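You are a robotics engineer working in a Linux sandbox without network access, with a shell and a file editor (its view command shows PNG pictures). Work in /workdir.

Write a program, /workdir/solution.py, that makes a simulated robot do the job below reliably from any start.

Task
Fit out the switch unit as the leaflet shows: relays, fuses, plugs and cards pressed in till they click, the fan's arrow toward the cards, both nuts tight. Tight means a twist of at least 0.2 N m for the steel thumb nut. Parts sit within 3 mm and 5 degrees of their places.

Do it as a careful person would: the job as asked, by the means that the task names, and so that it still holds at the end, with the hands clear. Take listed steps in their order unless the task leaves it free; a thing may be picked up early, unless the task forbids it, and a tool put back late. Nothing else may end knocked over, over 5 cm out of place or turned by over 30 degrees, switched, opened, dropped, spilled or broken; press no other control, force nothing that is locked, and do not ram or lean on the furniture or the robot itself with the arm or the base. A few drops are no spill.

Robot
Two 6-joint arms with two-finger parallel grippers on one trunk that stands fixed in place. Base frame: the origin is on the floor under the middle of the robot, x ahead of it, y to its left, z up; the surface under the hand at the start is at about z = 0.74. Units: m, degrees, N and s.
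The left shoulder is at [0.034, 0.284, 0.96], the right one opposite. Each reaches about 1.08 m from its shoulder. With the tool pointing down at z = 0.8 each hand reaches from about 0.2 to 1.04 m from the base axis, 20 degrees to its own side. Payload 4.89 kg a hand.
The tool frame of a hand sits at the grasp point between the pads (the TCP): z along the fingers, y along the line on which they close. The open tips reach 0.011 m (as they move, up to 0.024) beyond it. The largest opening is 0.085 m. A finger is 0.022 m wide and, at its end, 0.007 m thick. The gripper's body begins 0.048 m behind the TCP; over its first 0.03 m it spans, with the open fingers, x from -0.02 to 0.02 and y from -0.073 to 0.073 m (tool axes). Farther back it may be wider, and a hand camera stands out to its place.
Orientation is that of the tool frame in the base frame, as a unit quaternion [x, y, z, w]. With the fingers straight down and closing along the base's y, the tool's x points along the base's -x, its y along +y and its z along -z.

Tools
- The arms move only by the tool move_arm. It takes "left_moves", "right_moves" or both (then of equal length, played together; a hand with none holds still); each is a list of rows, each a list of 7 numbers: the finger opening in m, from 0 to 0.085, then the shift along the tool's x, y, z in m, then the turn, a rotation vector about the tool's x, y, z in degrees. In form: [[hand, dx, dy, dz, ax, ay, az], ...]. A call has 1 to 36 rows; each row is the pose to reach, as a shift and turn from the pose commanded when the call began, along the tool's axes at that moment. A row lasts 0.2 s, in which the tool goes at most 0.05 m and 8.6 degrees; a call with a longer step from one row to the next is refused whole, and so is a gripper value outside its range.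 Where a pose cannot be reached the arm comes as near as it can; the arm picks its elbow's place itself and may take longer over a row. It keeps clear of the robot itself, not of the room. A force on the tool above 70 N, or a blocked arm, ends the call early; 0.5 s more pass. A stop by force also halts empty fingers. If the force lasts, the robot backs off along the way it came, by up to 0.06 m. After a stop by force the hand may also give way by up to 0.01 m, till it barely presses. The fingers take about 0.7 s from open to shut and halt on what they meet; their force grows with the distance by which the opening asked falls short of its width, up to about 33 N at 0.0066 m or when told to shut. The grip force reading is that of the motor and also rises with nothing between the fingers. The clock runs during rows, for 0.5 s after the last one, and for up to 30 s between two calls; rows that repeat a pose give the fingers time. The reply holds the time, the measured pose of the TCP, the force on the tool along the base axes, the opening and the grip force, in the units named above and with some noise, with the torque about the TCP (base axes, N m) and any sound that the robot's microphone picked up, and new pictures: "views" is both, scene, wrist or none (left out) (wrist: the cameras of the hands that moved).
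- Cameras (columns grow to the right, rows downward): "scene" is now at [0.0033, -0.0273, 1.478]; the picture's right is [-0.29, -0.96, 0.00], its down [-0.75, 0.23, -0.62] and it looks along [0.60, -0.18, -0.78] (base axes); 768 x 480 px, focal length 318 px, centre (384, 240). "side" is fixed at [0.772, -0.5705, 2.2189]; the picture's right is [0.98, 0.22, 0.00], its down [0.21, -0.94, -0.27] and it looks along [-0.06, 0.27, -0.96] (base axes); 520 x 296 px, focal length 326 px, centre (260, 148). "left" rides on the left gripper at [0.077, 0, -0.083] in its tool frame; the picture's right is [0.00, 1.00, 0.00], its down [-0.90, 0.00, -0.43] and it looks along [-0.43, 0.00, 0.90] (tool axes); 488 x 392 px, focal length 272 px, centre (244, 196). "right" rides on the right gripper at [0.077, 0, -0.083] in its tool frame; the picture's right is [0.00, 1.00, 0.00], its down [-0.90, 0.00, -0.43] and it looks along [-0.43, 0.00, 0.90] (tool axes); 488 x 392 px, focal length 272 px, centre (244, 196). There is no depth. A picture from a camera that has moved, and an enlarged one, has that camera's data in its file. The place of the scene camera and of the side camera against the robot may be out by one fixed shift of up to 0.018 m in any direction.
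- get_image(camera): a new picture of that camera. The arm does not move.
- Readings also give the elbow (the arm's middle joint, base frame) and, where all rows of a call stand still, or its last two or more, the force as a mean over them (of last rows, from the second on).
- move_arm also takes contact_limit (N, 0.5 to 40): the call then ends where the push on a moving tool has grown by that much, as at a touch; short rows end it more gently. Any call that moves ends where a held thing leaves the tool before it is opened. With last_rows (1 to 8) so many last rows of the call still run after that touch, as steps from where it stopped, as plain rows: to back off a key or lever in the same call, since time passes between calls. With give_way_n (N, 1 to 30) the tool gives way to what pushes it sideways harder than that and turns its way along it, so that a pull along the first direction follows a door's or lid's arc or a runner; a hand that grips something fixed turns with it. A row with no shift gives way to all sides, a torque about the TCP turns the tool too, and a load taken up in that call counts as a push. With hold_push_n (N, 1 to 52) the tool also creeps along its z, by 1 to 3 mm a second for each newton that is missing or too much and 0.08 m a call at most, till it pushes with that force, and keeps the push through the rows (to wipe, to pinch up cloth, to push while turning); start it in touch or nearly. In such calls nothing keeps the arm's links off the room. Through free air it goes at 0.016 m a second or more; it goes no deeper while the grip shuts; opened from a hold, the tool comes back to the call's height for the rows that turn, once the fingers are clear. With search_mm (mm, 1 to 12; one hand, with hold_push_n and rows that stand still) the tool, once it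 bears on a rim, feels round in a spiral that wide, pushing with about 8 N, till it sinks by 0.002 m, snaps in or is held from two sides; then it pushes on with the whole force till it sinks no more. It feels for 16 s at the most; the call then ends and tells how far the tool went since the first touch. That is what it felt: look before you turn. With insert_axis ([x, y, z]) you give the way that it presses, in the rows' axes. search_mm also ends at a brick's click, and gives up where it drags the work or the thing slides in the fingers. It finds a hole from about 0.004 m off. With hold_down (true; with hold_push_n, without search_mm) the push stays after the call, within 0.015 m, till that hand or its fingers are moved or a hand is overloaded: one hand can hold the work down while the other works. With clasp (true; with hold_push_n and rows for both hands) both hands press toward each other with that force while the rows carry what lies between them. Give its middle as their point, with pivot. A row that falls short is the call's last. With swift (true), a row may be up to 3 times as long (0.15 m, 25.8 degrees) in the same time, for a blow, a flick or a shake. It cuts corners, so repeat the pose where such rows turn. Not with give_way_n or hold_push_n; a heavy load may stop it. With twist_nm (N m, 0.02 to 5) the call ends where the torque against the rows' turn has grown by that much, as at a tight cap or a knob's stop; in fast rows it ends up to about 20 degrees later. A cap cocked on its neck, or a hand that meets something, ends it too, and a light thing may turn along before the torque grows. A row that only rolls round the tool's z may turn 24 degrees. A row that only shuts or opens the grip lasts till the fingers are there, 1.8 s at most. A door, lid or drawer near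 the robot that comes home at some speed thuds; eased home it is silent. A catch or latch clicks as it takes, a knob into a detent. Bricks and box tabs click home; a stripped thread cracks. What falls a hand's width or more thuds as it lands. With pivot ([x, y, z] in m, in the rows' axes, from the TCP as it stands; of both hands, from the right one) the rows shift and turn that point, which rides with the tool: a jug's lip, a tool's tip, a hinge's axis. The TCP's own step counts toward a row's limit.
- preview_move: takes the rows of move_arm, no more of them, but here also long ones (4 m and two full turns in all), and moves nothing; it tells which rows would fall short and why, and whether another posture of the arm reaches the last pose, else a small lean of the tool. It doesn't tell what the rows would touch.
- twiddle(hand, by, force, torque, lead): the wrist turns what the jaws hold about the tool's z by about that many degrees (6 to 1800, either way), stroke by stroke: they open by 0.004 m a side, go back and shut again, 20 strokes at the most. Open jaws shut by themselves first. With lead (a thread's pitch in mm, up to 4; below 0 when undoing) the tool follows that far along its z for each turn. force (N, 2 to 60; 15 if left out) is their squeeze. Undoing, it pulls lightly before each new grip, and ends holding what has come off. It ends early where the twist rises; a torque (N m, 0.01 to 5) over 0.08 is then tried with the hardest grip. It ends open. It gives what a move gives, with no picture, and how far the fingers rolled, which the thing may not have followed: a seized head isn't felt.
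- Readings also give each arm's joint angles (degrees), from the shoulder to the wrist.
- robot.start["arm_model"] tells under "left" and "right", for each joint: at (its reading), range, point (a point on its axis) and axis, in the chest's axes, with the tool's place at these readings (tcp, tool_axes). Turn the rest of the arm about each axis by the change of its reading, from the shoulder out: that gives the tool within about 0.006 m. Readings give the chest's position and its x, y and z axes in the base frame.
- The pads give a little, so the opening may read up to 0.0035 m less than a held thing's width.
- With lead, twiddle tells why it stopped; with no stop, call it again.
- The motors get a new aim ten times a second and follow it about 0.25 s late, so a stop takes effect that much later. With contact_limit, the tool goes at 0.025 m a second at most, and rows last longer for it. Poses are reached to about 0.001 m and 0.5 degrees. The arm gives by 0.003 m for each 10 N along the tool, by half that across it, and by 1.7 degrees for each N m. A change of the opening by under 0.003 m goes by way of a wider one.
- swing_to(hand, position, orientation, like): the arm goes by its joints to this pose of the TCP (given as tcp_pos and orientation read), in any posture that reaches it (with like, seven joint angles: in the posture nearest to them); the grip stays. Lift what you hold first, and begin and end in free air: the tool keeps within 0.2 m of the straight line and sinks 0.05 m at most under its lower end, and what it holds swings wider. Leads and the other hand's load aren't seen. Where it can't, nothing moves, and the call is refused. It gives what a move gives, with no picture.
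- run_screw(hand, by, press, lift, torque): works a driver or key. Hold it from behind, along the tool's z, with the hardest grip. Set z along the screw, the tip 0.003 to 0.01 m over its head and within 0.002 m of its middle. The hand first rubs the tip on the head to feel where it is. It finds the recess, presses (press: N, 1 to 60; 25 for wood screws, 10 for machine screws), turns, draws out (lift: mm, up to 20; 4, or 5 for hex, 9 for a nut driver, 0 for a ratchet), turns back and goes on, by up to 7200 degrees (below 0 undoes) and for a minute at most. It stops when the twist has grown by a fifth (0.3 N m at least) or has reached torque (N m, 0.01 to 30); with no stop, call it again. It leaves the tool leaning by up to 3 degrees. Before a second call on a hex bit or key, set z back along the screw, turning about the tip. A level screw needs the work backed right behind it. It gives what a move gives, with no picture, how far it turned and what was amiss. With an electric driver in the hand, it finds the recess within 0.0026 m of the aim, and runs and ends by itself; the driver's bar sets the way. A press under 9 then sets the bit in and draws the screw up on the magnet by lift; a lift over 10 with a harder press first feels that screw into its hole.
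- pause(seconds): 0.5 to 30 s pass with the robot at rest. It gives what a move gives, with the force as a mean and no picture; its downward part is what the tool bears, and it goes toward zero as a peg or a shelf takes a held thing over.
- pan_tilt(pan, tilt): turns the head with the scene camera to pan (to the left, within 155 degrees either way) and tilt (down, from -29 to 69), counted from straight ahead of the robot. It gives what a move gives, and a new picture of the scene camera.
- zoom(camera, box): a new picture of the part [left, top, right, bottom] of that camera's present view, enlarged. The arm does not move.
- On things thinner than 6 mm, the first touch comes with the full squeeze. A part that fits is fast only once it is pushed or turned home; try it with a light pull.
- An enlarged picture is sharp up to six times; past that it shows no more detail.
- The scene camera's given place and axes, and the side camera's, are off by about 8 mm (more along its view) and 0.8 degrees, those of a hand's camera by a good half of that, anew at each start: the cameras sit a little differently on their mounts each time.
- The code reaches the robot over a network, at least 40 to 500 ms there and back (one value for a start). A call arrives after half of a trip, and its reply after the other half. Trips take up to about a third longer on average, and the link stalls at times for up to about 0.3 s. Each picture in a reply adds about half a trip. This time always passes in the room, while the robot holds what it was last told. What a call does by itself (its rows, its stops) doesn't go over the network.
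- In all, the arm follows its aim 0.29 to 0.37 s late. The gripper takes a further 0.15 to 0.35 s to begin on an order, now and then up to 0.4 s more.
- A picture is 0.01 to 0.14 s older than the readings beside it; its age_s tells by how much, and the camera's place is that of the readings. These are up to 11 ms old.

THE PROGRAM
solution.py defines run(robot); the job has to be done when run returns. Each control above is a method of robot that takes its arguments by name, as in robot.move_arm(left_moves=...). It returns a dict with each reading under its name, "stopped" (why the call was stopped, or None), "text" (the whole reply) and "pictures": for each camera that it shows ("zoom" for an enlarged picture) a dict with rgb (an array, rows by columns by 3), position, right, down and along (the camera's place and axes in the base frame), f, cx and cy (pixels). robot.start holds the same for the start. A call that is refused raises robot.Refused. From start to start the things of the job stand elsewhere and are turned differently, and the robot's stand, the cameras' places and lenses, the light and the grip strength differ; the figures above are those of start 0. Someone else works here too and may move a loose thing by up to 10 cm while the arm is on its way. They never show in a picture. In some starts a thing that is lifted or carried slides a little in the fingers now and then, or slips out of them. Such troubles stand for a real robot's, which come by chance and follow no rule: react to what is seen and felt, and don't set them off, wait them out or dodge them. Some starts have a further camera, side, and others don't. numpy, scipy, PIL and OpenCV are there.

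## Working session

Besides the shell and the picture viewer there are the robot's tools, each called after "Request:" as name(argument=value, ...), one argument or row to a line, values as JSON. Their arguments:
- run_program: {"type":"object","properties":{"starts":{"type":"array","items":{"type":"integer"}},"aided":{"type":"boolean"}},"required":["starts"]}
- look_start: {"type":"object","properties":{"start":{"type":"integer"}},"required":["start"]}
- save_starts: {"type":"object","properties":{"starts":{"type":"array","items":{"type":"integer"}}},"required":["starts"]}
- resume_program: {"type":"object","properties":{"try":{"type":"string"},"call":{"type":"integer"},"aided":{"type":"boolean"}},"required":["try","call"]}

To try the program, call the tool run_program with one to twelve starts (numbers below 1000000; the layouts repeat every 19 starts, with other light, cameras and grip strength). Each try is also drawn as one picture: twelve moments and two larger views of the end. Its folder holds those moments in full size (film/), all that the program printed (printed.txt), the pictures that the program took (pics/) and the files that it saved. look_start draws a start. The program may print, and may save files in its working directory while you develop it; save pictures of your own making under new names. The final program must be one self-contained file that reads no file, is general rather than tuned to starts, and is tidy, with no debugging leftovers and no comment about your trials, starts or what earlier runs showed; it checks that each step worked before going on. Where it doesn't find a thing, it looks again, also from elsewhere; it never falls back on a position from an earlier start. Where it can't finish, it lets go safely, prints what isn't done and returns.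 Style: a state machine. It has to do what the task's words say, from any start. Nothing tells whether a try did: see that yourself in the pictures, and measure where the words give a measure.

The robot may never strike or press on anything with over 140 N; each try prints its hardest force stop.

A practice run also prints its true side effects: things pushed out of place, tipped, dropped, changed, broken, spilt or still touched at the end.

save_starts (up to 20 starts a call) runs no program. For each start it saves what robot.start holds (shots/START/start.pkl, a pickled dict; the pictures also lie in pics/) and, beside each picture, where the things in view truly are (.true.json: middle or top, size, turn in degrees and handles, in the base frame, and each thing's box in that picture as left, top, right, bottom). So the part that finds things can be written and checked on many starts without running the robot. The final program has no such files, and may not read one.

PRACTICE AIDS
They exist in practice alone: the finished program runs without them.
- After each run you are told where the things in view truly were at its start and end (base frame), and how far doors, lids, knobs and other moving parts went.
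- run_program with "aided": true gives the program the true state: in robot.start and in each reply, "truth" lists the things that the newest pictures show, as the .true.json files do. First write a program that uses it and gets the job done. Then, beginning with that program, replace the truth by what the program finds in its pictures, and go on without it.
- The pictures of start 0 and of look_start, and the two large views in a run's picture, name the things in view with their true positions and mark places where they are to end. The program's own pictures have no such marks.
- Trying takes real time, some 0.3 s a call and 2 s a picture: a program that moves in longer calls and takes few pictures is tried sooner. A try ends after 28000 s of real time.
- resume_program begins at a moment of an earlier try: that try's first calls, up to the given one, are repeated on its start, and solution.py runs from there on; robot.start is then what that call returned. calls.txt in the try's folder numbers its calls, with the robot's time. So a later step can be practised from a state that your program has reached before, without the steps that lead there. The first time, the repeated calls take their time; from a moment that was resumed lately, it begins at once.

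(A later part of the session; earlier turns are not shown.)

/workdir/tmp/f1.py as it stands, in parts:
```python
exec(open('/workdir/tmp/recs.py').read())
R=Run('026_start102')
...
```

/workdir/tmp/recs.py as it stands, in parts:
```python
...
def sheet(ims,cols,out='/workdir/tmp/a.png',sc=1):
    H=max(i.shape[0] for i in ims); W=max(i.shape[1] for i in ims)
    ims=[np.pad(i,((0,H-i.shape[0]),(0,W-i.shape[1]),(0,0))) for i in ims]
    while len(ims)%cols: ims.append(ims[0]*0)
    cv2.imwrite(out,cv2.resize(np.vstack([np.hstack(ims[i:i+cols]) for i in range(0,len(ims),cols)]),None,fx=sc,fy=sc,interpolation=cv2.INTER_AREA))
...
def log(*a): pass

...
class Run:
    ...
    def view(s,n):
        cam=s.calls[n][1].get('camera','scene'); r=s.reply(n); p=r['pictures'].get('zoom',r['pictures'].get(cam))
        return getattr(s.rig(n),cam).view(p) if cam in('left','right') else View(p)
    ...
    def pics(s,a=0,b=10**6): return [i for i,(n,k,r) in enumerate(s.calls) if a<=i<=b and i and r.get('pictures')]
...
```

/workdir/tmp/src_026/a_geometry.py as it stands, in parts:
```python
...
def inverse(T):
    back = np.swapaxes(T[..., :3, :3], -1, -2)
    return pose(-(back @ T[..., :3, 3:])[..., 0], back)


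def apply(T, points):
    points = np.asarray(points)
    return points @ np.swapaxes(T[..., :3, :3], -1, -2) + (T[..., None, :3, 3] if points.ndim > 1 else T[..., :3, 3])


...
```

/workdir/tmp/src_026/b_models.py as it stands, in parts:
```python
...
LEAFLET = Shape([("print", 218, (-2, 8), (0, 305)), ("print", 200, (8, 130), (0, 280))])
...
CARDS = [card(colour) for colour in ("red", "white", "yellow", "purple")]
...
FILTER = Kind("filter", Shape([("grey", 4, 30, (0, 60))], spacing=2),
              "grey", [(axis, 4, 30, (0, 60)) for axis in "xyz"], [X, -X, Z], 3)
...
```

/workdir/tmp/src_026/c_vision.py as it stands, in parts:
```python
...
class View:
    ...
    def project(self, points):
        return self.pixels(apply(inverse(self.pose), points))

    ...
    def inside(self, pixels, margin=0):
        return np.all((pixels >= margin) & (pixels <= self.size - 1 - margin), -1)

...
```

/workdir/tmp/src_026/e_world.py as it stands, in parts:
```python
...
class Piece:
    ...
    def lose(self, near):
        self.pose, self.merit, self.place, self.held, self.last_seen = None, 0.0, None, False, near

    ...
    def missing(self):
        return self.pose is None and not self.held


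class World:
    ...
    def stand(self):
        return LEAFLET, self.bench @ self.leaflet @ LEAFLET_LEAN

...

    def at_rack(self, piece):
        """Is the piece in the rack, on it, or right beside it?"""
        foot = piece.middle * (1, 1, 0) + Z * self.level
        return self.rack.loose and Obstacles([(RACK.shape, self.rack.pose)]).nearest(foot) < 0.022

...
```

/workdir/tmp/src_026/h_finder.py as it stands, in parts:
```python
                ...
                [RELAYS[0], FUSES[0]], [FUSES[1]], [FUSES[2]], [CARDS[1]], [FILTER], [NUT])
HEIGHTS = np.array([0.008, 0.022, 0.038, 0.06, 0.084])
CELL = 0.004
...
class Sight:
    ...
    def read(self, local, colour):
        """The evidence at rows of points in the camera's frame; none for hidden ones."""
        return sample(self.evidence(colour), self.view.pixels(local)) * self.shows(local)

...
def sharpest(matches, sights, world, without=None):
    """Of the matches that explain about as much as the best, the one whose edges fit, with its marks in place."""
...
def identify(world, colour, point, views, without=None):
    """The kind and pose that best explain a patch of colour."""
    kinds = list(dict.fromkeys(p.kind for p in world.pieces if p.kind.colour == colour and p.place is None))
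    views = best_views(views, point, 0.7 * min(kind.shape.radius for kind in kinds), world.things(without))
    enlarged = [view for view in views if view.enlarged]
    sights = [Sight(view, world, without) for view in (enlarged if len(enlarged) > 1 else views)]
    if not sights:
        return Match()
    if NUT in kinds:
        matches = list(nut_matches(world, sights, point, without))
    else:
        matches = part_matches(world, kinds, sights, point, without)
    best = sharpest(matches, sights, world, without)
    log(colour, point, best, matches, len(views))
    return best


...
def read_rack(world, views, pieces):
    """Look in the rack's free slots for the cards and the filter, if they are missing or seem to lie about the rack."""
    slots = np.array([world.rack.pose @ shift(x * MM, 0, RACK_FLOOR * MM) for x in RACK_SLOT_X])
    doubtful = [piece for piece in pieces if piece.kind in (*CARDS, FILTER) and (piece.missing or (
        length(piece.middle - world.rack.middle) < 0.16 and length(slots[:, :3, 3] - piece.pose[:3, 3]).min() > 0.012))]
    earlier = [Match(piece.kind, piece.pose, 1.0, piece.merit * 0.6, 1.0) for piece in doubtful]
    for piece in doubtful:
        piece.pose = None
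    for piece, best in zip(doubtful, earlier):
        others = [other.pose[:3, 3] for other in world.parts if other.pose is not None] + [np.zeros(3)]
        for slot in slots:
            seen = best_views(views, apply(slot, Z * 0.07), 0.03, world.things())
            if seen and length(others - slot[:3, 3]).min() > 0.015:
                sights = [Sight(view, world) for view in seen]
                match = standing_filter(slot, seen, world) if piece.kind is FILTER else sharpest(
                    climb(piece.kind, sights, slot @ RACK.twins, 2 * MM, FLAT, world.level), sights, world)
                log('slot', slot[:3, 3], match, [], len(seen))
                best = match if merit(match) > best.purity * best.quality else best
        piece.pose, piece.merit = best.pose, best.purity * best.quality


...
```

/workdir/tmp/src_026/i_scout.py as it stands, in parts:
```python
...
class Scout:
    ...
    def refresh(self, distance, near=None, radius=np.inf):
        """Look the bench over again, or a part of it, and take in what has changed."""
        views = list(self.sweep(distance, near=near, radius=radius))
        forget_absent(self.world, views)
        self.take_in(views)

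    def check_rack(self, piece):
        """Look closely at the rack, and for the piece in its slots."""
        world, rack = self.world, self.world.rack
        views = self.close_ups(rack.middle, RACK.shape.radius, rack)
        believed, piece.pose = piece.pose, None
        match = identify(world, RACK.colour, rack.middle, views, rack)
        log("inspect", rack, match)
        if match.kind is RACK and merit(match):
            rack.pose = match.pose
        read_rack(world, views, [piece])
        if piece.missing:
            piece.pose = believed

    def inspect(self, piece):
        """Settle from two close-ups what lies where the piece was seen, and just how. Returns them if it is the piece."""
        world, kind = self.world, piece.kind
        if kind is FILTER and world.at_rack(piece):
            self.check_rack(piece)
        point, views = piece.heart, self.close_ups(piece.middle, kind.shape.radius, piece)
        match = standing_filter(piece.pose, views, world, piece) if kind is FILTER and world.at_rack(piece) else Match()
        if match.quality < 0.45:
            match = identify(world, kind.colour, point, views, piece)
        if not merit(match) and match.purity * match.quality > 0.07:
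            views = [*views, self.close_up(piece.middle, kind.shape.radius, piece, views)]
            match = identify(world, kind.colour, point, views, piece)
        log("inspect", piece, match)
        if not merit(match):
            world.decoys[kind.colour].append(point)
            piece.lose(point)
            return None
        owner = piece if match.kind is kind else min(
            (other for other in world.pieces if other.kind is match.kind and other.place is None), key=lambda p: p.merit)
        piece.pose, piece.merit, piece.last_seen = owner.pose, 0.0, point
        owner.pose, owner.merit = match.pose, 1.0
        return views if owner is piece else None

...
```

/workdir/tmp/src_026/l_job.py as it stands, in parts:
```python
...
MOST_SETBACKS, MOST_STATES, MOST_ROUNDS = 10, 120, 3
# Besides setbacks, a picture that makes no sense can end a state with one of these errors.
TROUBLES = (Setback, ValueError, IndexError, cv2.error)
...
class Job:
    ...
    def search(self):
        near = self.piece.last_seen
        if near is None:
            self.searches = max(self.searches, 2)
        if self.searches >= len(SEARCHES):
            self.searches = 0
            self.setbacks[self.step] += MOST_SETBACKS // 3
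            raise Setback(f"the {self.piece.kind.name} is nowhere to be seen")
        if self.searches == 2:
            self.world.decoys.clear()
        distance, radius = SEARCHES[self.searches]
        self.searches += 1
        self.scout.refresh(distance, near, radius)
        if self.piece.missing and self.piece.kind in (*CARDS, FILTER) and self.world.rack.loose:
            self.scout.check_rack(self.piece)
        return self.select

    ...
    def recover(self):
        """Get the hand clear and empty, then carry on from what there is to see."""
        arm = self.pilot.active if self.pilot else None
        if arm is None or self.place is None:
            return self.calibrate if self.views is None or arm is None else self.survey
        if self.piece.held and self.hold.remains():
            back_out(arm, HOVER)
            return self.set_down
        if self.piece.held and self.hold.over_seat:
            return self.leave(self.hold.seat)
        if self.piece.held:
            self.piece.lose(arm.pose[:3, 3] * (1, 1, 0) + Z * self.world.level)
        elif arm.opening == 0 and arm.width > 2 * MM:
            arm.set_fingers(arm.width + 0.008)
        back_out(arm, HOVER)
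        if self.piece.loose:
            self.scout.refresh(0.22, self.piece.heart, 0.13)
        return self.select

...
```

View /workdir/tmp/a.png

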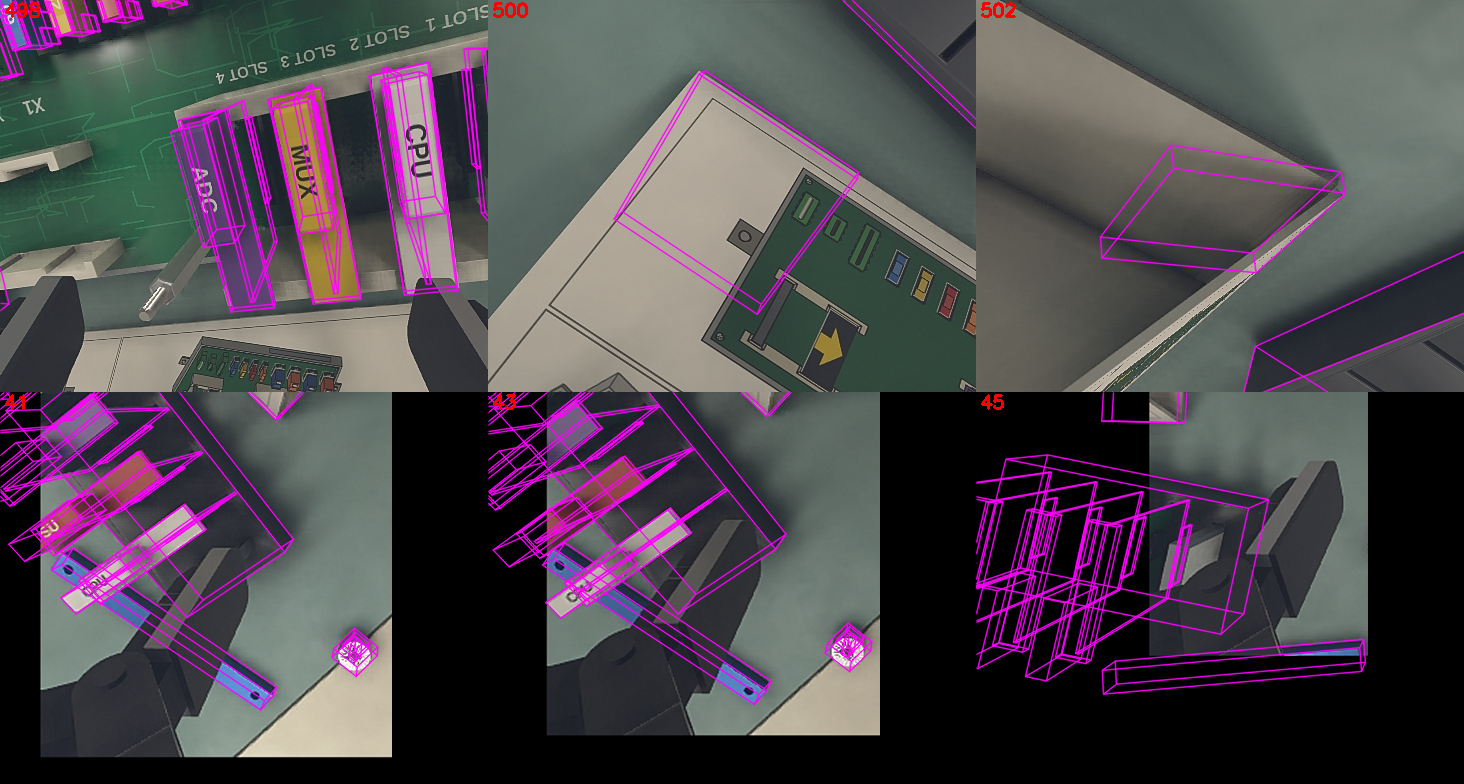

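```bash
cd /workdir; grep -n "LEAFLET\b\|LEAFLET_LEAN\|BENCH_X\b.*=" src/b_models.py src/g_calibration.py | head; for s in 103 106 107; do echo "== $s"; grep -B5 -A12 "SETBACK" runs/026_start$s/log.txt | grep -v "shown\|found" | cut -c1-150 | head -75; done
```

```text
src/b_models.py:45:BENCH_X, BENCH_Y = (-0.495, 0.68), (-0.46, 0.335)
src/b_models.py:48:LEAFLET = Shape([("print", 218, (-2, 8), (0, 305)), ("print", 200, (8, 130), (0, 280))])
src/b_models.py:49:LEAFLET_LEAN = turn(X, -30)
src/g_calibration.py:31:        seen = sample(darkness, view.project(apply(world.bench @ T @ LEAFLET_LEAN, points))[None])[0]
== 103
[582] INSPECT fan fan t=1065.3 cpu=112 mem=363
[586]   seen fan p0.85 q0.51 off 0 at [  7.7 -188.1  29.9] 
[586]   plan fan 0.8 right lean 0 w 25+16 skew 0 
[588]   hover q0.49 p0.98 d[ 0.7 0.1 -0.0]
[592]   gripped w 24.8 F[0.1, 0.1, 0.6] held-plan [-1.0 0.0 -0.1]
[593] SETBACK the fan has slipped out
[593] RECOVER fan fan t=1082.0 cpu=114 mem=363
[594]   ! move_arm stopped in row 1 (right hand): the held thing left the tool; the commanded pose is now the measured one
[595] SEARCH fan fan t=1084.5 cpu=114 mem=363
[601] INSPECT fan fan t=1090.2 cpu=115 mem=363
[605]   seen fan p0.83 q0.47 off 0 at [  9.7 -187.6  29.9] 
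[605]   plan fan 1.3 right lean 0 w 60+16 skew 0 
[607]   hover q0.47 p0.89 d[ 0.0 -0.1 -0.0]
== 106
[272] INSPECT fuse F4 blue fuse t=581.5 cpu=82 mem=352
[276]   seen blue fuse p0.87 q0.55 off 0 at [-200.1 -63.0  4.2] 
[276]   plan blue fuse 9.8 left lean 2 w 33+16 skew 0 REGRIP
[278]   hover q0.54 p0.96 d[-0.2 0.7 -0.0]
[282]   gripped w 0.0 F[-0.3, -0.1, 0.6] held-plan [ 0.1 6.1 -3.0]
[282] SETBACK the fingers have missed the blue fuse
[282] RECOVER fuse F4 blue fuse t=603.5 cpu=86 mem=354
--
[527]   seen filter p0.50 q0.65 off 0 at [368.1 56.2 33.9] 
[527]   plan filter 1.5 right lean 0 w 8+16 skew 0 
[529]   hover q0.76 p0.76 d[ 0.1 -0.1 -0.0]
[533]   gripped w 8.1 F[1.1, 0.4, -0.4] held-plan [ 0.1 0.0 -0.3]
[535]   measure q0.72 [-0.0 -0.1 -0.1][-0.1 -0.0 0.0] now 
[535] SETBACK the filter sits badly in the hand
[535] RECOVER filter filter t=1130.6 cpu=119 mem=354
[540] INSPECT filter filter t=1145.6 cpu=119 mem=354
[544]   seen filter p0.72 q0.64 off 0 at [ -42.7 -278.1  30.0] 
[544]   plan filter 0.5 right lean 0 w 8+16 skew 0 
[546]   hover q0.63 p0.27 d[-0.0 -0.5 -0.0]
[550]   gripped w 8.3 F[-0.2, 0.4, 0.0] held-plan [ 0.4 0.0 -0.5]
[552]   measure q0.51 [ 0.2 -0.1 0.4][-0.1 -0.7 -0.0] now 
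[554]   measure q0.59 [ 0.3 -0.0 0.0][ 0.1 0.2 -0.0] now 
[556]   lined up [-0.0 0.2 36.8][-0.0 -0.2 0.1] F[-0.1, -0.6, 0.2] w 8.3 t=1175.4
[557]   lowered [-0.0 0.3 34.2][-0.0 -0.2 0.1] F[-1.2, -0.4, 0.6] w 8.3 t=1177.0
[558]   searched [-0.1 -0.4 3.2][ 0.3 -0.2 -0.3] F[-0.5, -0.8, 0.8] w 8.3 t=1181.7
[560]   searched [ 0.0 -0.8 3.1][ 0.4 0.5 -0.5] F[-0.3, 0.0, 0.2] w 8.3 t=1195.5
--
[598]   seen bar p0.96 q0.78 off 0 at [ 426.2 -217.4  5.0] 
[598]   plan bar 4.6 right lean 0 w 18+16 skew 0 
[600]   hover q0.72 p0.98 d[-0.8 0.2 -0.0]
[603]   gripped w 18.3 F[0.3, -0.2, -0.1] held-plan [-0.2 0.0 -0.6]
[604]   ! move_arm stopped in row 4 (right hand): the held thing left the tool; the commanded pose is now the measured one
[604] SETBACK the bar has slipped out
[604] RECOVER bar bar t=1279.2 cpu=126 mem=354
[606] SEARCH bar bar t=1282.6 cpu=126 mem=354
[610] INSPECT bar bar t=1286.5 cpu=126 mem=354
[614]   seen bar p0.95 q0.77 off 0 at [ 426.7 -217.9  5.0] 
[614]   plan bar 7.6 right lean 0 w 18+16 skew 0 
[616]   hover q0.72 p0.98 d[-0.6 0.1 -0.0]
[620]   gripped w 17.8 F[-0.8, -0.7, 1.5] held-plan [-0.2 0.0 -0.3]
[622]   measure q0.67 [-0.0 -0.0 0.1][-0.0 -0.4 0.2] now 
[624]   measure q0.66 [-0.0 0.0 0.2][ 0.0 -0.2 -0.1] now 
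== 107
[156]   plan blue relay 0.5 left lean 0 w 28+16 skew 0 
[158]   hover q0.71 p0.87 d[ 0.2 -0.0 -0.0]
[162]   gripped w 28.1 F[-0.9, 0.5, 2.0] held-plan [-0.1 0.0 0.0]
[164]   measure q0.58 [-0.2 -0.5 0.5][-0.2 0.0 -0.1] now 
[165]   ! move_arm heard: thud; stopped in row 12 (left hand): the held thing left the tool; the commanded pose is now the measured one
[165] SETBACK the blue relay has slipped out
[165] RECOVER relay K4 blue relay t=307.1 cpu=73 mem=359
[167] SEARCH relay K4 blue relay t=309.9 cpu=73 mem=359
--
[707]   plan nut 0.6 left lean 0 w 26+16 skew 0 
[710]   hover q0.57 p0.69 d[ 0.4 -0.3 -0.0]
[714]   gripped w 26.6 F[0.1, -0.4, 0.2] held-plan [-0.1 0.0 -0.0]
[716]   measure q0.60 [ 0.1 -0.3 0.2][-0.0 0.4 0.0] now 
[717]   ! move_arm stopped in row 7 (left hand): the held thing left the tool; the commanded pose is now the measured one
[717] SETBACK the nut has slipped out
[717] RECOVER left nut nut t=1257.0 cpu=146 mem=420
[719] INSPECT left nut nut t=1259.7 cpu=146 mem=420
[723]   seen nut p1.15 q0.61 off 0 at [ 355.1 -132.2  10.6] 
[723]   plan nut 3.0 right lean 0 w 26+16 skew 0 REGRIP
[726]   hover q0.67 p0.99 d[-0.3 0.3 -0.0]
[730]   gripped w 26.2 F[-0.1, 0.4, 0.8] held-plan [0.2 0.0 0.9]
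[732]   measure q0.63 [ 0.1 -0.2 0.3][-0.0 -0.2 -0.0] now 
[736] INSPECT left nut nut t=1293.1 cpu=148 mem=420
[740]   seen nut p0.69 q0.29 off 0 at [ -17.9 -220.8  13.0] 
[740]   plan nut 1.7 left lean 43 w 26+16 skew 0 
[743]   hover q0.33 p0.41 d[-0.4 -1.5 -0.0]
[747]   gripped w 26.5 F[-0.4, -0.3, 0.6] held-plan [ 0.6 -0.0 0.7]
--
[783]   lined up [ 0.3 0.7 15.5][-0.1 0.6 59.9] F[0.9, 0.2, 21.9] w 26.0 t=1387.2
[784]   lowered [ 0.5 -0.1 15.3][-0.3 0.7 59.9] F[0.0, -0.5, 1.4] w 26.0 t=1388.4
[786]   spun [ 0.3 -1.3 15.3][ 8.6  5.3 -99.5] F[1.1, 0.2, 1.3] w 26.0 t=1392.9
[787]   spun [ 0.5 -1.8 15.6][-3.8 -0.6 99.9] F[0.2, 1.0, 1.1] w 26.0 t=1395.7
[789]   pulled [-0.2 -0.0 3.3][-0.0 -0.1 -0.0] F[-0.1, -0.3, -1.4] w 26.0 t=1398.8
[790] SETBACK the nut won't go in
[790] RECOVER left nut nut t=1400.0 cpu=152 mem=420
[795] INSPECT left nut nut t=1410.2 cpu=152 mem=420
[799]   seen nut p0.50 q0.51 off 0 at [ -3.4 -221.9  13.0] 
[799]   plan nut 1.5 left lean 43 w 26+16 skew 0 
[801]   hover q0.44 p0.44 d[-0.7 0.5 -0.0]
[805]   gripped w 26.4 F[0.3, 0.1, -0.6] held-plan [ 0.0 0.0 -0.0]
[807]   measure q0.59 [-0.3 -0.2 0.0][ 0.0 -0.1 0.0] now 
[810]   measure q0.53 [ 0.1 -0.1 -0.2][-0.0 -0.7 -0.0] now 
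[814]   lined up [-0.1 0.4 12.8][ 0.3  0.2 150.4] F[-0.4, -0.9, -0.5] w 25.8 t=1441.6
[815]   lowered [-0.8 0.2 6.8][ 0.3  0.2 150.4] F[0.4, 0.9, 0.2] w 25.8 t=1443.5
[817]   spun [-1.5 -0.2 6.2][-0.5 -1.0 -9.8] F[-2.7, -2.2, 2.8] w 25.8 t=1448.1
[818]   spun [-1.0 0.3 5.6][ -0.7  -0.8 -169.7] F[-2.7, -2.2, 2.4] w 25.8 t=1450.9
```

```bash
cd /workdir; for s in 100 101 102 103 104 105 106 107 108 109; do echo "$s $(grep -m1 ' unit ' runs/026_start$s/log.txt | cut -d']' -f3-) $(tail -1 runs/026_start$s/log.txt) search $(grep -c SEARCH runs/026_start$s/log.txt) press $(grep -c PRESS runs/026_start$s/log.txt) regrip $(grep -c REGRIP runs/026_start$s/log.txt) tq $(grep -c 'torque asked' runs/026_start$s/log.txt) snaps $(grep -c 'heard: .*\(snap\|click\)' runs/026_start$s/log.txt)"; done; grep -h "heard" runs/026_start*/log.txt | sed 's/.*heard: //' | sort | uniq -c; grep -h "twiddle " runs/026_start100/log.txt | cut -c1-220 | tail -4; ls runs/026_start100 runs/026_start100/film; sed -n 1,264p src/j_planner.py
```

```text
100  -90.01 missing ['purple card'] [727] END t=2038.8 cpu=136 mem=434 search 1 press 0 regrip 2 tq 2 snaps 15
101  -90.00 missing [] [757] END t=1889.4 cpu=152 mem=432 search 1 press 0 regrip 4 tq 2 snaps 15
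102  -89.97 missing [] [635] END t=1353.1 cpu=230 mem=361 search 0 press 0 regrip 2 tq 0 snaps 15
103  -89.96 missing [] [792] END t=1753.1 cpu=135 mem=423 search 1 press 0 regrip 4 tq 2 snaps 15
104  -90.01 missing [] [696] END t=1457.2 cpu=128 mem=409 search 0 press 0 regrip 2 tq 2 snaps 15
105  -89.95 missing [] [714] END t=1692.8 cpu=125 mem=421 search 0 press 0 regrip 3 tq 2 snaps 15
106  -89.97 missing [] [761] END t=1893.8 cpu=143 mem=427 search 1 press 0 regrip 5 tq 2 snaps 15
107  -89.95 missing ['medium plug'] [916] END t=1890.4 cpu=165 mem=420 search 3 press 0 regrip 7 tq 2 snaps 15
108  -90.01 missing [] [791] END t=1574.5 cpu=142 mem=431 search 0 press 0 regrip 8 tq 2 snaps 15
109  -89.96 missing [] [695] END t=1593.2 cpu=126 mem=434 search 0 press 0 regrip 3 tq 2 snaps 15
    150 snap
      1 thud; stopped in row 12 (left hand): the held thing left the tool; the commanded pose is now the measured one
[652]   ! twiddle the twist at the wrist rose to the torque asked for
[704]   ! twiddle the twist at the wrist rose to the torque asked for
runs/026_start100:
calls.txt
film
film.png
log.txt
pics
printed.txt
rec.pks
solution.py

runs/026_start100/film:
00_0s.png
01_45s.png
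02_96s.png
03_176s.png
04_277s.png
05_428s.png
06_659s.png
07_855s.png
08_1058s.png
09_1242s.png
10_1608s.png
11_2039s.png


# ---------------------------------------------------------------- choosing a grip

STEEPEST = 61
HOVER = 0.05
REGRIP_COST = 2.0
# The cost of merely moving a piece into the open, lying as it does, where nothing better can be done.
SHIFT_COST = 40.0

# Ways to hold a kind: the tool's poses in the part's frame, the widths between the pads, how poor each hold is.
Grips = collections.namedtuple("Grips", "poses widths flaws")
# What to do with a piece: the tool's pose as it grips, the piece's pose in the hand then, the widths of
# piece and opening, and how it is to rest on the bench afterwards (None: it goes to its place).
Plan = collections.namedtuple("Plan", "cost piece arm tool held width opening rest", defaults=[None] * 6)


@functools.lru_cache(maxsize=None)
def grips_of(kind):
    rows = []
    for axis, lo, hi in kind.faces[:3]:
        width, middle, sides = (hi - lo)[axis], (lo + hi) / 2, np.delete(hi - lo, axis)
        face = np.insert(plan_grid(np.eye(4), (-0.475, 0.5), (-0.475, 0.5), 0.05).reshape(-1, 3)[:, :2] * sides, axis, 0, 1)
        across = pose(middle, np.roll(np.eye(3), axis - 1, 0))
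        for frame in across @ turn(Y, np.arange(0, 360, 15.0)):
            x, _, z = (face @ frame[:3, :3]).T
            depths = z.max() + 2 * MM - np.cumsum(np.linspace(1, 4, 14)) * max(0.7 * MM, np.ptp(z) / 45)
            for aside, depth in itertools.product(np.array([0, -4, 4, -8, 8, -11, 11]) * MM, depths):
                covered = (np.abs(x - aside) < 0.011) & (z < depth) & (z > depth - 0.034)
                area = covered.mean() * sides.prod() / MM ** 2
                if area > 20:
                    off = face[covered].mean(0) * (1, 1, 0.25)
                    flaw = 60 / area + length(off) / 0.005 + abs(aside) / 0.03
                    tool = frame @ shift(aside, 0, depth - tip_reach(width))
                    rows += [(T, width, flaw) for T in (tool, tool @ turn(Z, 180))]
    grips = Grips(*map(np.array, zip(*rows)))
    keep = grips.flaws < 3.5
    for width in np.unique(grips.widths):
        some = grips.widths == width
        keep[some] &= Obstacles([(kind.shape, np.eye(4))]).clearance(gripper(width + 4 * MM), grips.poses[some], 0.002) > MM
    return Grips(*(column[keep] for column in grips))


def steady_rests(kind, level):
    return (shift(z=level) @ kind.rests[:kind.steady, None] @ kind.twins[:4]).reshape(-1, 4, 4)


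def way_out(tools):
    """The steepest direction in which open fingers leave what they held."""
    closing = tools[..., :3, 1]
    return unit_vector(Z - closing * closing[..., 2:])


def headroom(tools, width):
    """The height of the hand's lowest point."""
    corners = gripper(width).points
    return (tools[..., 2, :3] @ corners.T).min(-1) + tools[..., 2, 3]


def tight_cost(gap):
    """The cost of passing something at this gap."""
    return np.where(gap > 0.3 * MM, 5 * ramp(gap, 6 * MM, 0) ** 2, np.inf)


class Planner:
    """Finds the hand and the grip that take a piece to its place, or to a better rest on the bench."""

    def __init__(self, pilot):
        self.pilot, self.world, self.arms = pilot, pilot.world, pilot.rig.arms
        self.failures = []

    def open_costs(self, grips, T):
        """Per grip: its cost for a part at this pose, with nothing near but the bench."""
        tools = T @ grips.poses
        low = np.zeros(len(tools))
        for width in np.unique(grips.widths):
            low[grips.widths == width] = headroom(tools[grips.widths == width], width) - self.world.level
        usable = (lean(tools) < STEEPEST) & (low > 1.2 * MM) & (np.abs(tools[:, 2, 1]) < 0.8)
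        return np.where(usable, (lean(tools) / 50) ** 2 + ramp(low, 3 * MM, MM) + 3 * np.abs(tools[:, 2, 1]), np.inf)

    def costs_at(self, grips, T, costs, obstacles, plays):
        """Add what is near and each arm's reach to the costs; also gives the best of the plays (m) for each grip."""
        tools = T @ grips.poses
        reach = np.array([self.reach_costs(arm, tools, obstacles, np.isfinite(costs)) for arm in self.arms])
        crowding, leaflet = np.full((len(plays), len(tools)), np.inf), Obstacles([self.world.stand])
        for height in (0.06, 0.11, 0.16):
            some = np.flatnonzero(np.isfinite(reach).any(0))
            reach[:, some] += tight_cost(leaflet.clearance(gripper(WIDE), shift(z=height) @ tools[some], 0.012) / 2)
        for width, (row, play) in itertools.product(np.unique(grips.widths), enumerate(plays)):
            some = np.flatnonzero(np.isfinite(reach).any(0) & (grips.widths == width) & (width + play < WIDE))
            gaps = np.full(len(some), 6 * MM)
            for opening, away in ((width, 0), (width + play, 0), (width + play, 0.015), (width + play, 0.04)):
                poses = pose(way_out(tools[some]) * away) @ tools[some]
                gaps = np.minimum(gaps, obstacles.clearance(gripper(opening), poses, 6 * MM))
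                some, gaps = some[gaps > 0], gaps[gaps > 0]
            crowding[row, some] = tight_cost(gaps) + 0.5 * (max(plays) - play) / np.ptp(plays)
        return costs + reach + crowding.min(0), np.array(plays)[crowding.argmin(0)]

    def reach_costs(self, arm, tools, obstacles, wanted):
        costs, tools = np.full(len(tools), np.inf), tools[wanted]
        reserve = np.minimum(arm.reserve(tools), arm.reserve(shift(z=0.08) @ tools))
        wrist = obstacles.nearest(arm.wrist_points(tools)).min(-1) - WRIST_RADIUS
        cost = 2 * ramp(reserve, 0.05, 0) + (arm.roll(tools) / 200) ** 2 + 0.5 * ramp(tools[:, 1, 3] * arm.side, 0, -0.3)
        for other, failed in self.failures:
            distance, angle = np.minimum(gap_between(tools, failed), gap_between(tools, failed @ turn(Z, 180)))
            cost = cost + (3 if other is arm else 2) * (distance < 0.04) * ramp(angle, 45, 15)
        costs[wanted] = np.where((reserve > 0) & (wrist > 0.004), cost, np.inf)
        return costs

    def seat_costs(self, place, grips):
        """Per twin pose, arm and grip: the cost of fitting the part. Also the plays that let it go."""
        rows = []
        for seat in self.world.unit @ place.seat @ place.kind.twins[:4]:
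            leans = lean(seat @ grips.poses)
            limit = STEEPEST if place.clicks else 31 if place.kind is not NUT else 8
            swings = np.abs(grips.poses[:, 0, 1]) * (place.kind in CARDS)
            costs = np.where(leans < limit, (leans / 28) ** 2 + 3 * swings, np.inf)
            rows.append(self.costs_at(grips, seat, costs, self.world.obstacles(), (3 * MM, 7 * MM)))
        return np.array([row[0] for row in rows]), np.array([row[1] for row in rows])

    def rest_costs(self, kind, seating):
        """Per steady rest and grip: the cost of putting the part down so, and of all that then follows."""
        grips = grips_of(kind)
        rests = steady_rests(kind, self.world.level)
        lying = np.array([self.open_costs(grips, T) for T in rests])
        onward = np.full(lying.shape, np.inf)
        for _ in range(3):
            rest_of_way = (grips.flaws + lying + np.minimum(seating, onward.min(0))).min(1)
            onward = lying + REGRIP_COST + rest_of_way[:, None]
        return rests, onward

    def plan(self, piece, place=None):
        """The cheapest way to get the piece to its place or, without one, out of the way.

        In a tight spot the fingers may come at it askew, and turn it as they close. A piece so taken, or one that is
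        propped up, isn't known well enough to go straight to its place.
        """
        kind, heart = piece.kind, piece.heart
        grips, obstacles = grips_of(kind), self.world.obstacles(piece, 5 * MM)
        seating = self.seat_costs(place, grips)[0].min(0) if place else np.zeros((2, 1))
        rests, onward = self.rest_costs(kind, seating.min(0))
        best, sure = Plan(np.inf, piece), place and (kind in CARDS or kind.off_rest(piece.pose) < 6)
        angles = range(0, 180, 20) if kind is NUT else (0,) if kind is BAR else (0, 15, -15, 30, -30, 42, -42)
        for shifting, angle in itertools.product((np.inf, SHIFT_COST), angles):
            skew = 0 if kind is NUT else angle
            enough = (onward.min() if skew else -np.inf) if np.isinf(shifting) else shifting
            if best.cost < enough + 3 + abs(skew) / 10:
                continue
            T = pose(heart) @ turn(Z, skew) @ pose(-heart) @ piece.pose @ turn(Z, angle - skew)
            via_bench = np.minimum(onward.min(0), shifting)
            after = np.minimum(seating + (0 if sure and not skew else np.inf), via_bench)
            costs = grips.flaws + self.open_costs(grips, T) + np.where(np.isfinite(after).any(0), 0, np.inf)
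            swept = 0.022 * np.sin(np.radians(abs(skew))) + 0.028 * (np.cos(np.radians(skew)) - 1)
            costs, plays = self.costs_at(grips, T, costs, obstacles, swept + np.array([5, 9, 16]) * MM)
            costs = costs + after + abs(skew) / 12 + [[0.2 * (arm is not self.pilot.active)] for arm in self.arms]
            side, i = np.unravel_index(costs.argmin(), costs.shape)
            if costs[side, i] < best.cost:
                rest = rests[onward[:, i].argmin()] if via_bench[i] < shifting else T
                best = Plan(costs[side, i], piece, self.arms[side], T @ grips.poses[i], inverse(grips.poses[i]),
                            grips.widths[i], grips.widths[i] + plays[i], None if after[side, i] < via_bench[i] else rest)
        return best

    def plan_among(self, piece, place):
        """The plan for the piece or, if that is much easier, for a neighbour that is in its way."""
        best = self.plan(piece, place)
        cost = best.cost
        for other in [other for other in self.world.parts if other.loose and other is not piece]:
            gap = Obstacles([(other.kind.shape, other.pose)]).nearest(piece.heart)
            if cost > 11 and gap < piece.kind.shape.radius + 0.03:
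                kept, other.pose = other.pose, None
                freed = self.plan(piece, place).cost
                other.pose = kept
                aside = self.plan(other) if freed < cost - 2 else Plan(np.inf, other)
                if freed + aside.cost / 3 < cost:
                    best, cost = aside, freed + aside.cost / 3
        return best

    def fitting(self, plan, place, held):
        """The part's pose in its place that suits the hand best, and the opening that lets it go there."""
        costs, plays = self.seat_costs(place, Grips(inverse(held)[None], np.array([plan.width]), np.zeros(1)))
        costs = costs[:, self.arms.index(plan.arm), 0]
        if not np.isfinite(costs).any():
            return None, None
        return self.world.unit @ place.seat @ place.kind.twins[costs.argmin()], plan.width + plays[costs.argmin(), 0]

    def resting(self, plan, held):
        """The part's planned rest on the bench, or the handiest; tipped from that as far as the hand needs."""
        kind, level = plan.piece.kind, self.world.level
        rests = steady_rests(kind, level) if plan.rest is None else [plan.rest]
        tool = min(rests @ inverse(held), key=lean)
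        for share in np.linspace(0, 1, 16):
            T = nudge([0, 0, 0, *np.radians(share * rotation_vector(levelled(-tool[:3, 2])))]) @ tool
            lowest = apply(T @ held, kind.shape.points)[:, 2].min()
            if lean(T) < STEEPEST + 2 and headroom(T, plan.width) > lowest - MM:
                break
        x, y, _ = apply(T @ held, kind.shape.middle)
        return shift(-x, -y, level - min(lowest, headroom(T, plan.width))) @ T @ held

    def free_spot(self, plan, held, place):
        """Where on the bench to put the part down, with room all round and in reach of both hands."""
        world, kind, arm = self.world, plan.piece.kind, plan.arm
        obstacles, wanted = world.obstacles(sunk=0.5), np.array([0.48, 0.3 * world.unit[1, 3], world.level])
        rest = self.resting(plan, held)
        points = plan_grid(world.bench, (-0.4, 0.45), (-0.34, -0.1), 0.03).reshape(-1, 3)
        free = obstacles.nearest(points) - kind.shape.radius
        costs = 6 * ramp(free, 0.09, 0.01) + length(points - wanted) / 0.15
        points, costs = points[np.argsort(costs)[:12]], np.sort(costs)[:12]
        spots = (pose(points * (1, 1, 0))[:, None] @ turn(Z, np.arange(0, 360, 30.0)) @ rest).reshape(-1, 4, 4)
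        tools = spots @ inverse(held)
        costs = np.repeat(costs, 12) + arm.effort(arm.pose, tools) / 10
        costs = self.costs_at(Grips(tools, np.full(len(tools), plan.width), None), np.eye(4), costs, obstacles, (0.01, 0.016))[0]
        costs = costs[self.arms.index(arm)] + tight_cost(obstacles.clearance(kind.shape, spots, 6 * MM))
        if place is not None:
            grips = grips_of(kind)
            seating = self.seat_costs(place, grips)[0].min(0)
            then = grips.flaws + self.open_costs(grips, rest) + seating
            for side, i in [np.unravel_index(then.argmin(), then.shape)] * int(np.isfinite(then).any()):
                tools = spots @ grips.poses[i]
                costs += np.minimum(self.reach_costs(self.arms[side], tools, obstacles, np.isfinite(costs))
                                    + tight_cost(obstacles.clearance(gripper(0.05), tools, 0.02) - 0.014), 6)
        if not np.isfinite(costs).any():
            raise Setback("no free spot on the bench")
        return spots[costs.argmin()]

    def pressing(self, piece):
        """The hand, and its pose, whose shut fingertips rest best on top of a fitted part."""
        starts = np.array([(0, 0, 0.2), (0, 4 * MM, 0.2)])
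        tops = starts - [Z * piece.kind.shape.cast(start, -Z[None])[0] for start in starts]
        turns = np.concatenate([turn(Z, np.arange(0, 360, 90.0)) @ turn(axis, tilt) @ DOWN
                                for axis, tilt in ((X, 0), (X, 15), (X, -15), (Y, 15), (Y, -15))])
        poses = (pose(tops)[:, None] @ turns @ shift(z=-tip_reach(0))).reshape(-1, 4, 4)
        costs = self.costs_at(Grips(poses, np.zeros(len(poses)), None), shift(z=4 * MM) @ piece.pose,
                              lean(poses) / 10, self.world.obstacles(), (0, MM))[0]
        costs = costs + [[arm is not self.pilot.active] for arm in self.arms]
        if not np.isfinite(costs).any():
            raise Setback("no way to press the part")
        side, i = np.unravel_index(costs.argmin(), costs.shape)
        return self.arms[side], piece.pose @ poses[i]

    def dragging(self, piece):
        """The hand, its pose with the shut fingertips on top of a piece, and the way to drag it toward the open."""
        shape, things = piece.kind.shape, Obstacles(self.world.things(piece))
        ways = np.multiply.outer((0.015, 0.03, 0.045, 0.06), turn(Z, np.arange(0, 360, 15.0))[:, :3, 0])
        slid = pose(ways.reshape(-1, 3) + 2 * MM * Z) @ piece.pose
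        blocked = np.maximum.accumulate(things.clearance(shape, slid, MM).reshape(ways.shape[:2]) < -2 * MM)
        gains = things.nearest(piece.middle + ways).clip(0, 0.07) - 0.05 * blocked - ~self.world.on_bench(piece.middle + ways)
        eye = piece.middle + 9 * Z
        span = (-0.4 * shape.radius, 0.5 * shape.radius)
        rays = plan_grid(pose(piece.middle), span, span, 0.4 * shape.radius).reshape(-1, 3) - eye
        depths = first_hits(eye, rays, [(shape, piece.pose)])[0]
        tops = eye + rays[depths < 2] * depths[depths < 2, None]
        tools = (pose(tops)[:, None] @ LOOKS @ shift(z=-tip_reach(0))).reshape(-1, 4, 4)
        heights = np.repeat(tops[:, 2], len(LOOKS))
        tools = pose(np.outer(heights - headroom(tools, 0), Z)) @ tools
        costs = lean(tools) / 15 + length((tools[:, :3, 3] + tools[:, :3, 2] * tip_reach(0) - piece.middle)[:, :2]) / 0.005
        grips, obstacles = Grips(tools, np.zeros(len(tools)), None), self.world.obstacles(piece)
        costs = self.costs_at(grips, np.eye(4), costs, obstacles, (0, MM))[0]
        for way in ways.reshape(-1, 3)[np.argsort(-gains.ravel())[:12]]:
            total = costs
            for share in (0.5, 1):
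                total = total + self.costs_at(grips, pose(share * way), np.zeros(len(tools)), obstacles, (0, MM))[0] / 3
            if np.isfinite(total).any():
                side, i = np.unravel_index(total.argmin(), total.shape)
                return self.arms[side], tools[i], way
```

```bash
cd /workdir; export OMP_NUM_THREADS=1 OPENBLAS_NUM_THREADS=1; python3 - <<'E'
p='src/i_scout.py'; s=open(p).read()
s=s.replace("""        believed, piece.pose = piece.pose, None
""","""        believed, piece.pose, piece.merit = piece.pose, None, min(piece.merit, 0.37)
""")
s=s.replace('''    def inspect(self, piece):
        """Settle from two close-ups what lies where the piece was seen, and just how. Returns them if it is the piece."""
        world, kind = self.world, piece.kind
        if kind is FILTER and world.at_rack(piece):
            self.check_rack(piece)
''','''    def dismiss(self, piece):
        """Take what was seen for the piece to be something else, and count the piece as missing."""
        self.world.decoys[piece.kind.colour].append(piece.heart)
        piece.lose(piece.heart)

    def inspect(self, piece):
        """Settle from two close-ups what lies where the piece was seen, and just how. Returns them if it is the piece.

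        A card or filter that was only glimpsed away from the rack may yet stand in it, so the rack is looked at first.
        """
        world, kind = self.world, piece.kind
        if kind in RACKED and world.rack.loose and (kind is FILTER if world.at_rack(piece) else piece.merit < 1):
            self.check_rack(piece)
''')
s=s.replace("""            world.decoys[kind.colour].append(point)
            piece.lose(point)
            return None
""","""            self.dismiss(piece)
            return None
""")
open(p,'w').write(s)
p='src/h_finder.py'; s=open(p).read()
s=s.replace("piece.kind in (*CARDS, FILTER)","piece.kind in RACKED")
s=s.replace("""    best = sharpest(matches, sights, world, without)
    log(colour""","""    matches = [match for match in matches if not world.in_leaflet(apply(match.pose, match.kind.shape.middle))]
    best = sharpest(matches, sights, world, without)
    log(colour""")
s=s.replace("HEIGHTS = np.array([0.008","RACKED = (*CARDS, FILTER)\nHEIGHTS = np.array([0.008")
open(p,'w').write(s)
p='src/e_world.py'; s=open(p).read()
s=s.replace('''    def at_rack(self, piece):''','''    def in_leaflet(self, point):
        """Is the point behind the leaflet's front sheet?"""
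        across, behind, _ = apply(inverse(self.stand[1]), point)
        return abs(across) < LEAFLET.hi[0, 0] and behind > LEAFLET.hi[0, 1]

    def at_rack(self, piece):''')
open(p,'w').write(s)
p='src/l_job.py'; s=open(p).read()
s=s.replace("self.piece.kind in (*CARDS, FILTER)","self.piece.kind in RACKED")
s=s.replace("""        if self.piece.loose:
            self.scout.refresh(0.22, self.piece.heart, 0.13)
""","""        if self.piece.loose and self.setbacks[self.step] % DOUBT_AFTER == 0:
            self.scout.dismiss(self.piece)
            self.searches = 0
        elif self.piece.loose:
            self.scout.refresh(0.22, self.piece.heart, 0.13)
""")
s=s.replace("""# Besides setbacks, a picture""","""# After so many setbacks in one step, the piece is doubted to be what it seems and is sought afresh.
DOUBT_AFTER = 4
# Besides setbacks, a picture""")
open(p,'w').write(s)
E
sed -n 40,146p src/b_models.py
cat > tmp/f2.py <<'E'
exec(open('/workdir/tmp/recs.py').read())
ims=[]
for s in (100,101,103,104,105,106,107,108,109):
    R=Run(f'026_start{s}'); st=[e[2] for e in R.logs if e[2].get('state')=='review'][0]; W=R.world(0,st)
    vs=[R.view(i) for i in R.pics(st['n']+1) if R.calls[i][1].get('camera') in('left','right')]
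    pt=apply(W.unit,np.array([0,0.04,0.06]))
    v=max(vs,key=lambda v:v.inside(v.project(apply(W.unit,np.array([[x,y,0.07] for x in np.arange(-.18,.16,.02) for y in (0.02,0.07)]))),5).sum())
    im=v.rgb[:,:,::-1].copy(); cv2.putText(im,str(s),(4,16),0,0.6,(0,0,255),2); ims.append(im)
sheet(ims,3)
E
python3 tmp/f2.py
```

```text
UNIT = Shape(unit_boxes(), spacing=3)

# The unit is bolted to its bench. Bench frame: the unit's, but at the height of the bench top.
BENCH = Shape([("dull", 900, (-700, 500), (-100, 0)), ("dull", 900, (335, 500), (0, 900))])
BENCH_X, BENCH_Y = (-0.495, 0.68), (-0.46, 0.335)

# The leaflet leans back on its stand, somewhere behind the unit. Its drawings, as x and z ranges.
LEAFLET = Shape([("print", 218, (-2, 8), (0, 305)), ("print", 200, (8, 130), (0, 280))])
LEAFLET_LEAN = turn(X, -30)
DRAWINGS = [((-192, -108), (205, 245)), ((-198, -30), (282, 296)), ((-75, 180), (192, 245)), ((-180, -28), (100, 132)),
            ((18, 92), (110, 138)), ((122, 195), (110, 138)), ((-150, -45), (22, 68)), ((42, 172), (12, 80))]


class Kind:
    """A sort of part.

    colour: the one it is spotted by (heart: its middle). faces: pairs of faces that the pads may close on, each as
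    (axis of closing, the box between them); grips aim at the first three. rests: the directions that may point up as it
    lies; it may be put down on the first `steady` of them. twins: the turns that leave it the same. guises: those that
    leave it the same but for a small mark.
    """

    def __init__(self, name, shape, colour, faces, rests, steady, twins=(), guises=()):
        self.name, self.shape, self.colour, self.steady = name, shape, colour, steady
        self.faces = [("xyz".index(axis), *spans(box)) for axis, *box in faces]
        self.twins, self.guises = (pose(shape.middle) @ np.array([np.eye(4), *turns]) @ pose(-shape.middle)
                                   for turns in (twins, guises))
        self.heart = shape.corners[shape.colours[:-1] == colour].mean((0, 1))
        turns = [levelled(up) @ pose(-shape.middle) for up in rests]
        self.rests = np.array([shift(z=-apply(T, shape.points)[:, 2].min()) @ T for T in turns])

    def off_rest(self, T):
        """The angle (degrees) by which the part at a pose is tipped from the nearest of its rests."""
        return angle_of((T[..., 2, :3] @ (self.rests[:, None] @ self.twins)[..., 2, :3].reshape(-1, 3).T).max(-1))


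HALF_TURN = (turn(Z, 180),)
KIT_TRAY = Kind("kit tray", Shape([("black", 90.1, 88.1, (0, 16.2))], spacing=4), "black", [], [Z], 0, HALF_TURN)
RACK = Kind("card rack", Shape([("black", 92.2, 46.1, (0, 26))], spacing=3), "black", [], [Z], 0, HALF_TURN)


def relay(colour):
    shape = Shape([("dull", 7.5, 9.6, (0, 9)), ("black", 10.7, 13.95, (9, 13.2)),
                   (colour, 10.65, 13.85, (13.2, 43.6)), ("white", 5.5, (-12.4, -5.5), (43.6, 46.7))])
    faces = [(axis, 10.7, 13.9, (10, 43.6)) for axis in "yx"] + [("z", 6, (-12, 9), (0, 46.7))]
    return Kind(colour + " relay", shape, colour, faces, [Z, X, -X, Y, -Y, (0, -0.16, -1)], 3, guises=HALF_TURN)


def fuse(colour):
    shape = Shape([("grey", 0.5, around(s * 8.1, 4), (0, 12.3)) for s in (-1, 1)]
                  + [(colour, 3.5, 14, (12.3, 30.1)), (colour, 4.35, 14.4, (30.1, 32.9))], spacing=1.2)
    faces = [("y", 3.8, 14.3, (12.3, 32.9)), ("x", 4.2, 14, (20, 32.9)), ("z", 3, 12, (0, 32.9)),
             ("z", 3.5, 14, (12.3, 32.9))]
    return Kind(colour + " fuse", shape, colour, faces, [(1, 0, 0.04), -Z, Y, Z], 1, HALF_TURN)


def plug(size, half, wire):
    shape = Shape([("green", 3.9, half - 1.4, (0, 9)), ("green", 6.9, half, (9, 27.3)),
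                   (wire, 1.3, half - 4, (34, 36.7))]
                  + [(wire, 1.3, around(s * (half - 3.8), 1.3), (27.3, 34)) for s in (-1, 1)])
    faces = [(axis, 6.9, half, (9, 27.3)) for axis in "yx"]
    return Kind(size + " plug", shape, "green", faces, [Z, X, Y], 2, HALF_TURN)


def card(colour):
    shape = Shape([("board", 0.8, 38.1, (8.5, 70.9)), ("board", 0.8, (-29, 16), (0, 8.5)), (colour, 9.1, 40, (70.9, 73.8)),
                   (colour, 5.8, (-38, 3.8), (73.8, 90.8))], spacing=2)
    faces = [("x", 5.9, (-24, 3.8), (73.8, 90.8)), ("y", 5.8, (-38, 3.8), (73.8, 90.8))]
    kind = Kind(colour + " card", shape, colour, faces, [(1, 0, 0.117), (-1, 0, 0.117), Z], 2, guises=HALF_TURN)
    kind.rests[2, 2, 3] += RACK_FLOOR * MM
    return kind


RELAYS = [relay("orange"), relay("blue")] * 2
FUSES = [fuse(colour) for colour in ("orange", "red", "yellow", "blue")]
PLUGS = [plug(*row) for row in zip(("long", "short", "medium"), PLUG_HALF_LENGTH, ("red", "white", "black"))]
CARDS = [card(colour) for colour in ("red", "white", "yellow", "purple")]
FAN = Kind("fan", Shape([("black", 12.45, 29.9, (0, 59.9)), ("yellow", (0, 11), 7, (59.9, 60)),
                         ("yellow", (-4, 0), 13, (59.9, 60)), ("yellow", (-9, -4), 6, (59.9, 60))], spacing=2.5),
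           "black", [(axis, 12.45, 29.9, (0, 60)) for axis in "xyz"], [Z, X, -X, Y, -Y, -Z], 6,
           guises=[turn(X, roll) @ turn(Z, flip) for roll in (0, 90, 180, 270) for flip in (0, 180)][1:])
FILTER = Kind("filter", Shape([("grey", 4, 30, (0, 60))], spacing=2),
              "grey", [(axis, 4, 30, (0, 60)) for axis in "xyz"], [X, -X, Z], 3)
BAR = Kind("bar", Shape([("blue", 99.2, 8.9, (0, 10))], spacing=2, grain=3.5),
           "blue", [(axis, 20, 8.9, (0, 10)) for axis in "yz"], [Z, Y], 1, [turn(axis, 180) for axis in (Z, X, Y)])
NUT = Kind("nut", RoundShape([("steel", 12.7, (5, 16)), ("dull", 7.8, (0, 5)), ("black", 3.3, (-0.1, 16.1))]),
           "steel", [("y", 8, 13, (5, 16))], [Z, X, -Z, (0.68, 0, 0.73)], 2, turn(Z, np.arange(30, 360, 30.0)))

# A part is home when it stands less than this above its seat, and straight when tipped by less than this (degrees).
HOME, STRAIGHT = 1.2 * MM, 2.8
# A place: its part's pose in the unit frame, how far above that the part first meets it, and if it clicks.
Place = collections.namedtuple("Place", "name kind seat depth clicks")


def place(name, kind, x, y, foot, mouth, clicks=False):
    return Place(name, kind, shift(x * MM, y * MM, foot * MM), (mouth - foot) * MM, clicks)


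LEAFLET_STEPS = (
    [place(f"relay K{i + 1}", RELAYS[i], x, FRONT_ROW, 4.8, 13.6, True) for i, x in enumerate(RELAY_X)]
    + [place(f"fuse F{i + 1}", FUSES[i], x, FRONT_ROW, 3.3, 15.6, True) for i, x in enumerate(FUSE_X)]
    + [place(f"plug X{i + 1}", PLUGS[i], x, FRONT_ROW, 3.5, 12.3, True) for i, x in enumerate(PLUG_X)]
    + [place(f"card in slot {i + 1}", CARDS[i], x, REAR_ROW, 2.4, 58.3, True) for i, x in enumerate(CARD_X)]
    + [place("filter", FILTER, FILTER_X, REAR_ROW, 1.7, 33.5), place("fan", FAN, FAN_X, REAR_ROW, 1.7, 33.5),
       place("bar", BAR, sum(POST_X) / 2, POST_Y, POST_TOP, STUD_TOP)]
    + [place(f"{side} nut", NUT, x, POST_Y, POST_TOP + 10, STUD_TOP) for side, x in zip(("left", "right"), POST_X)])
```

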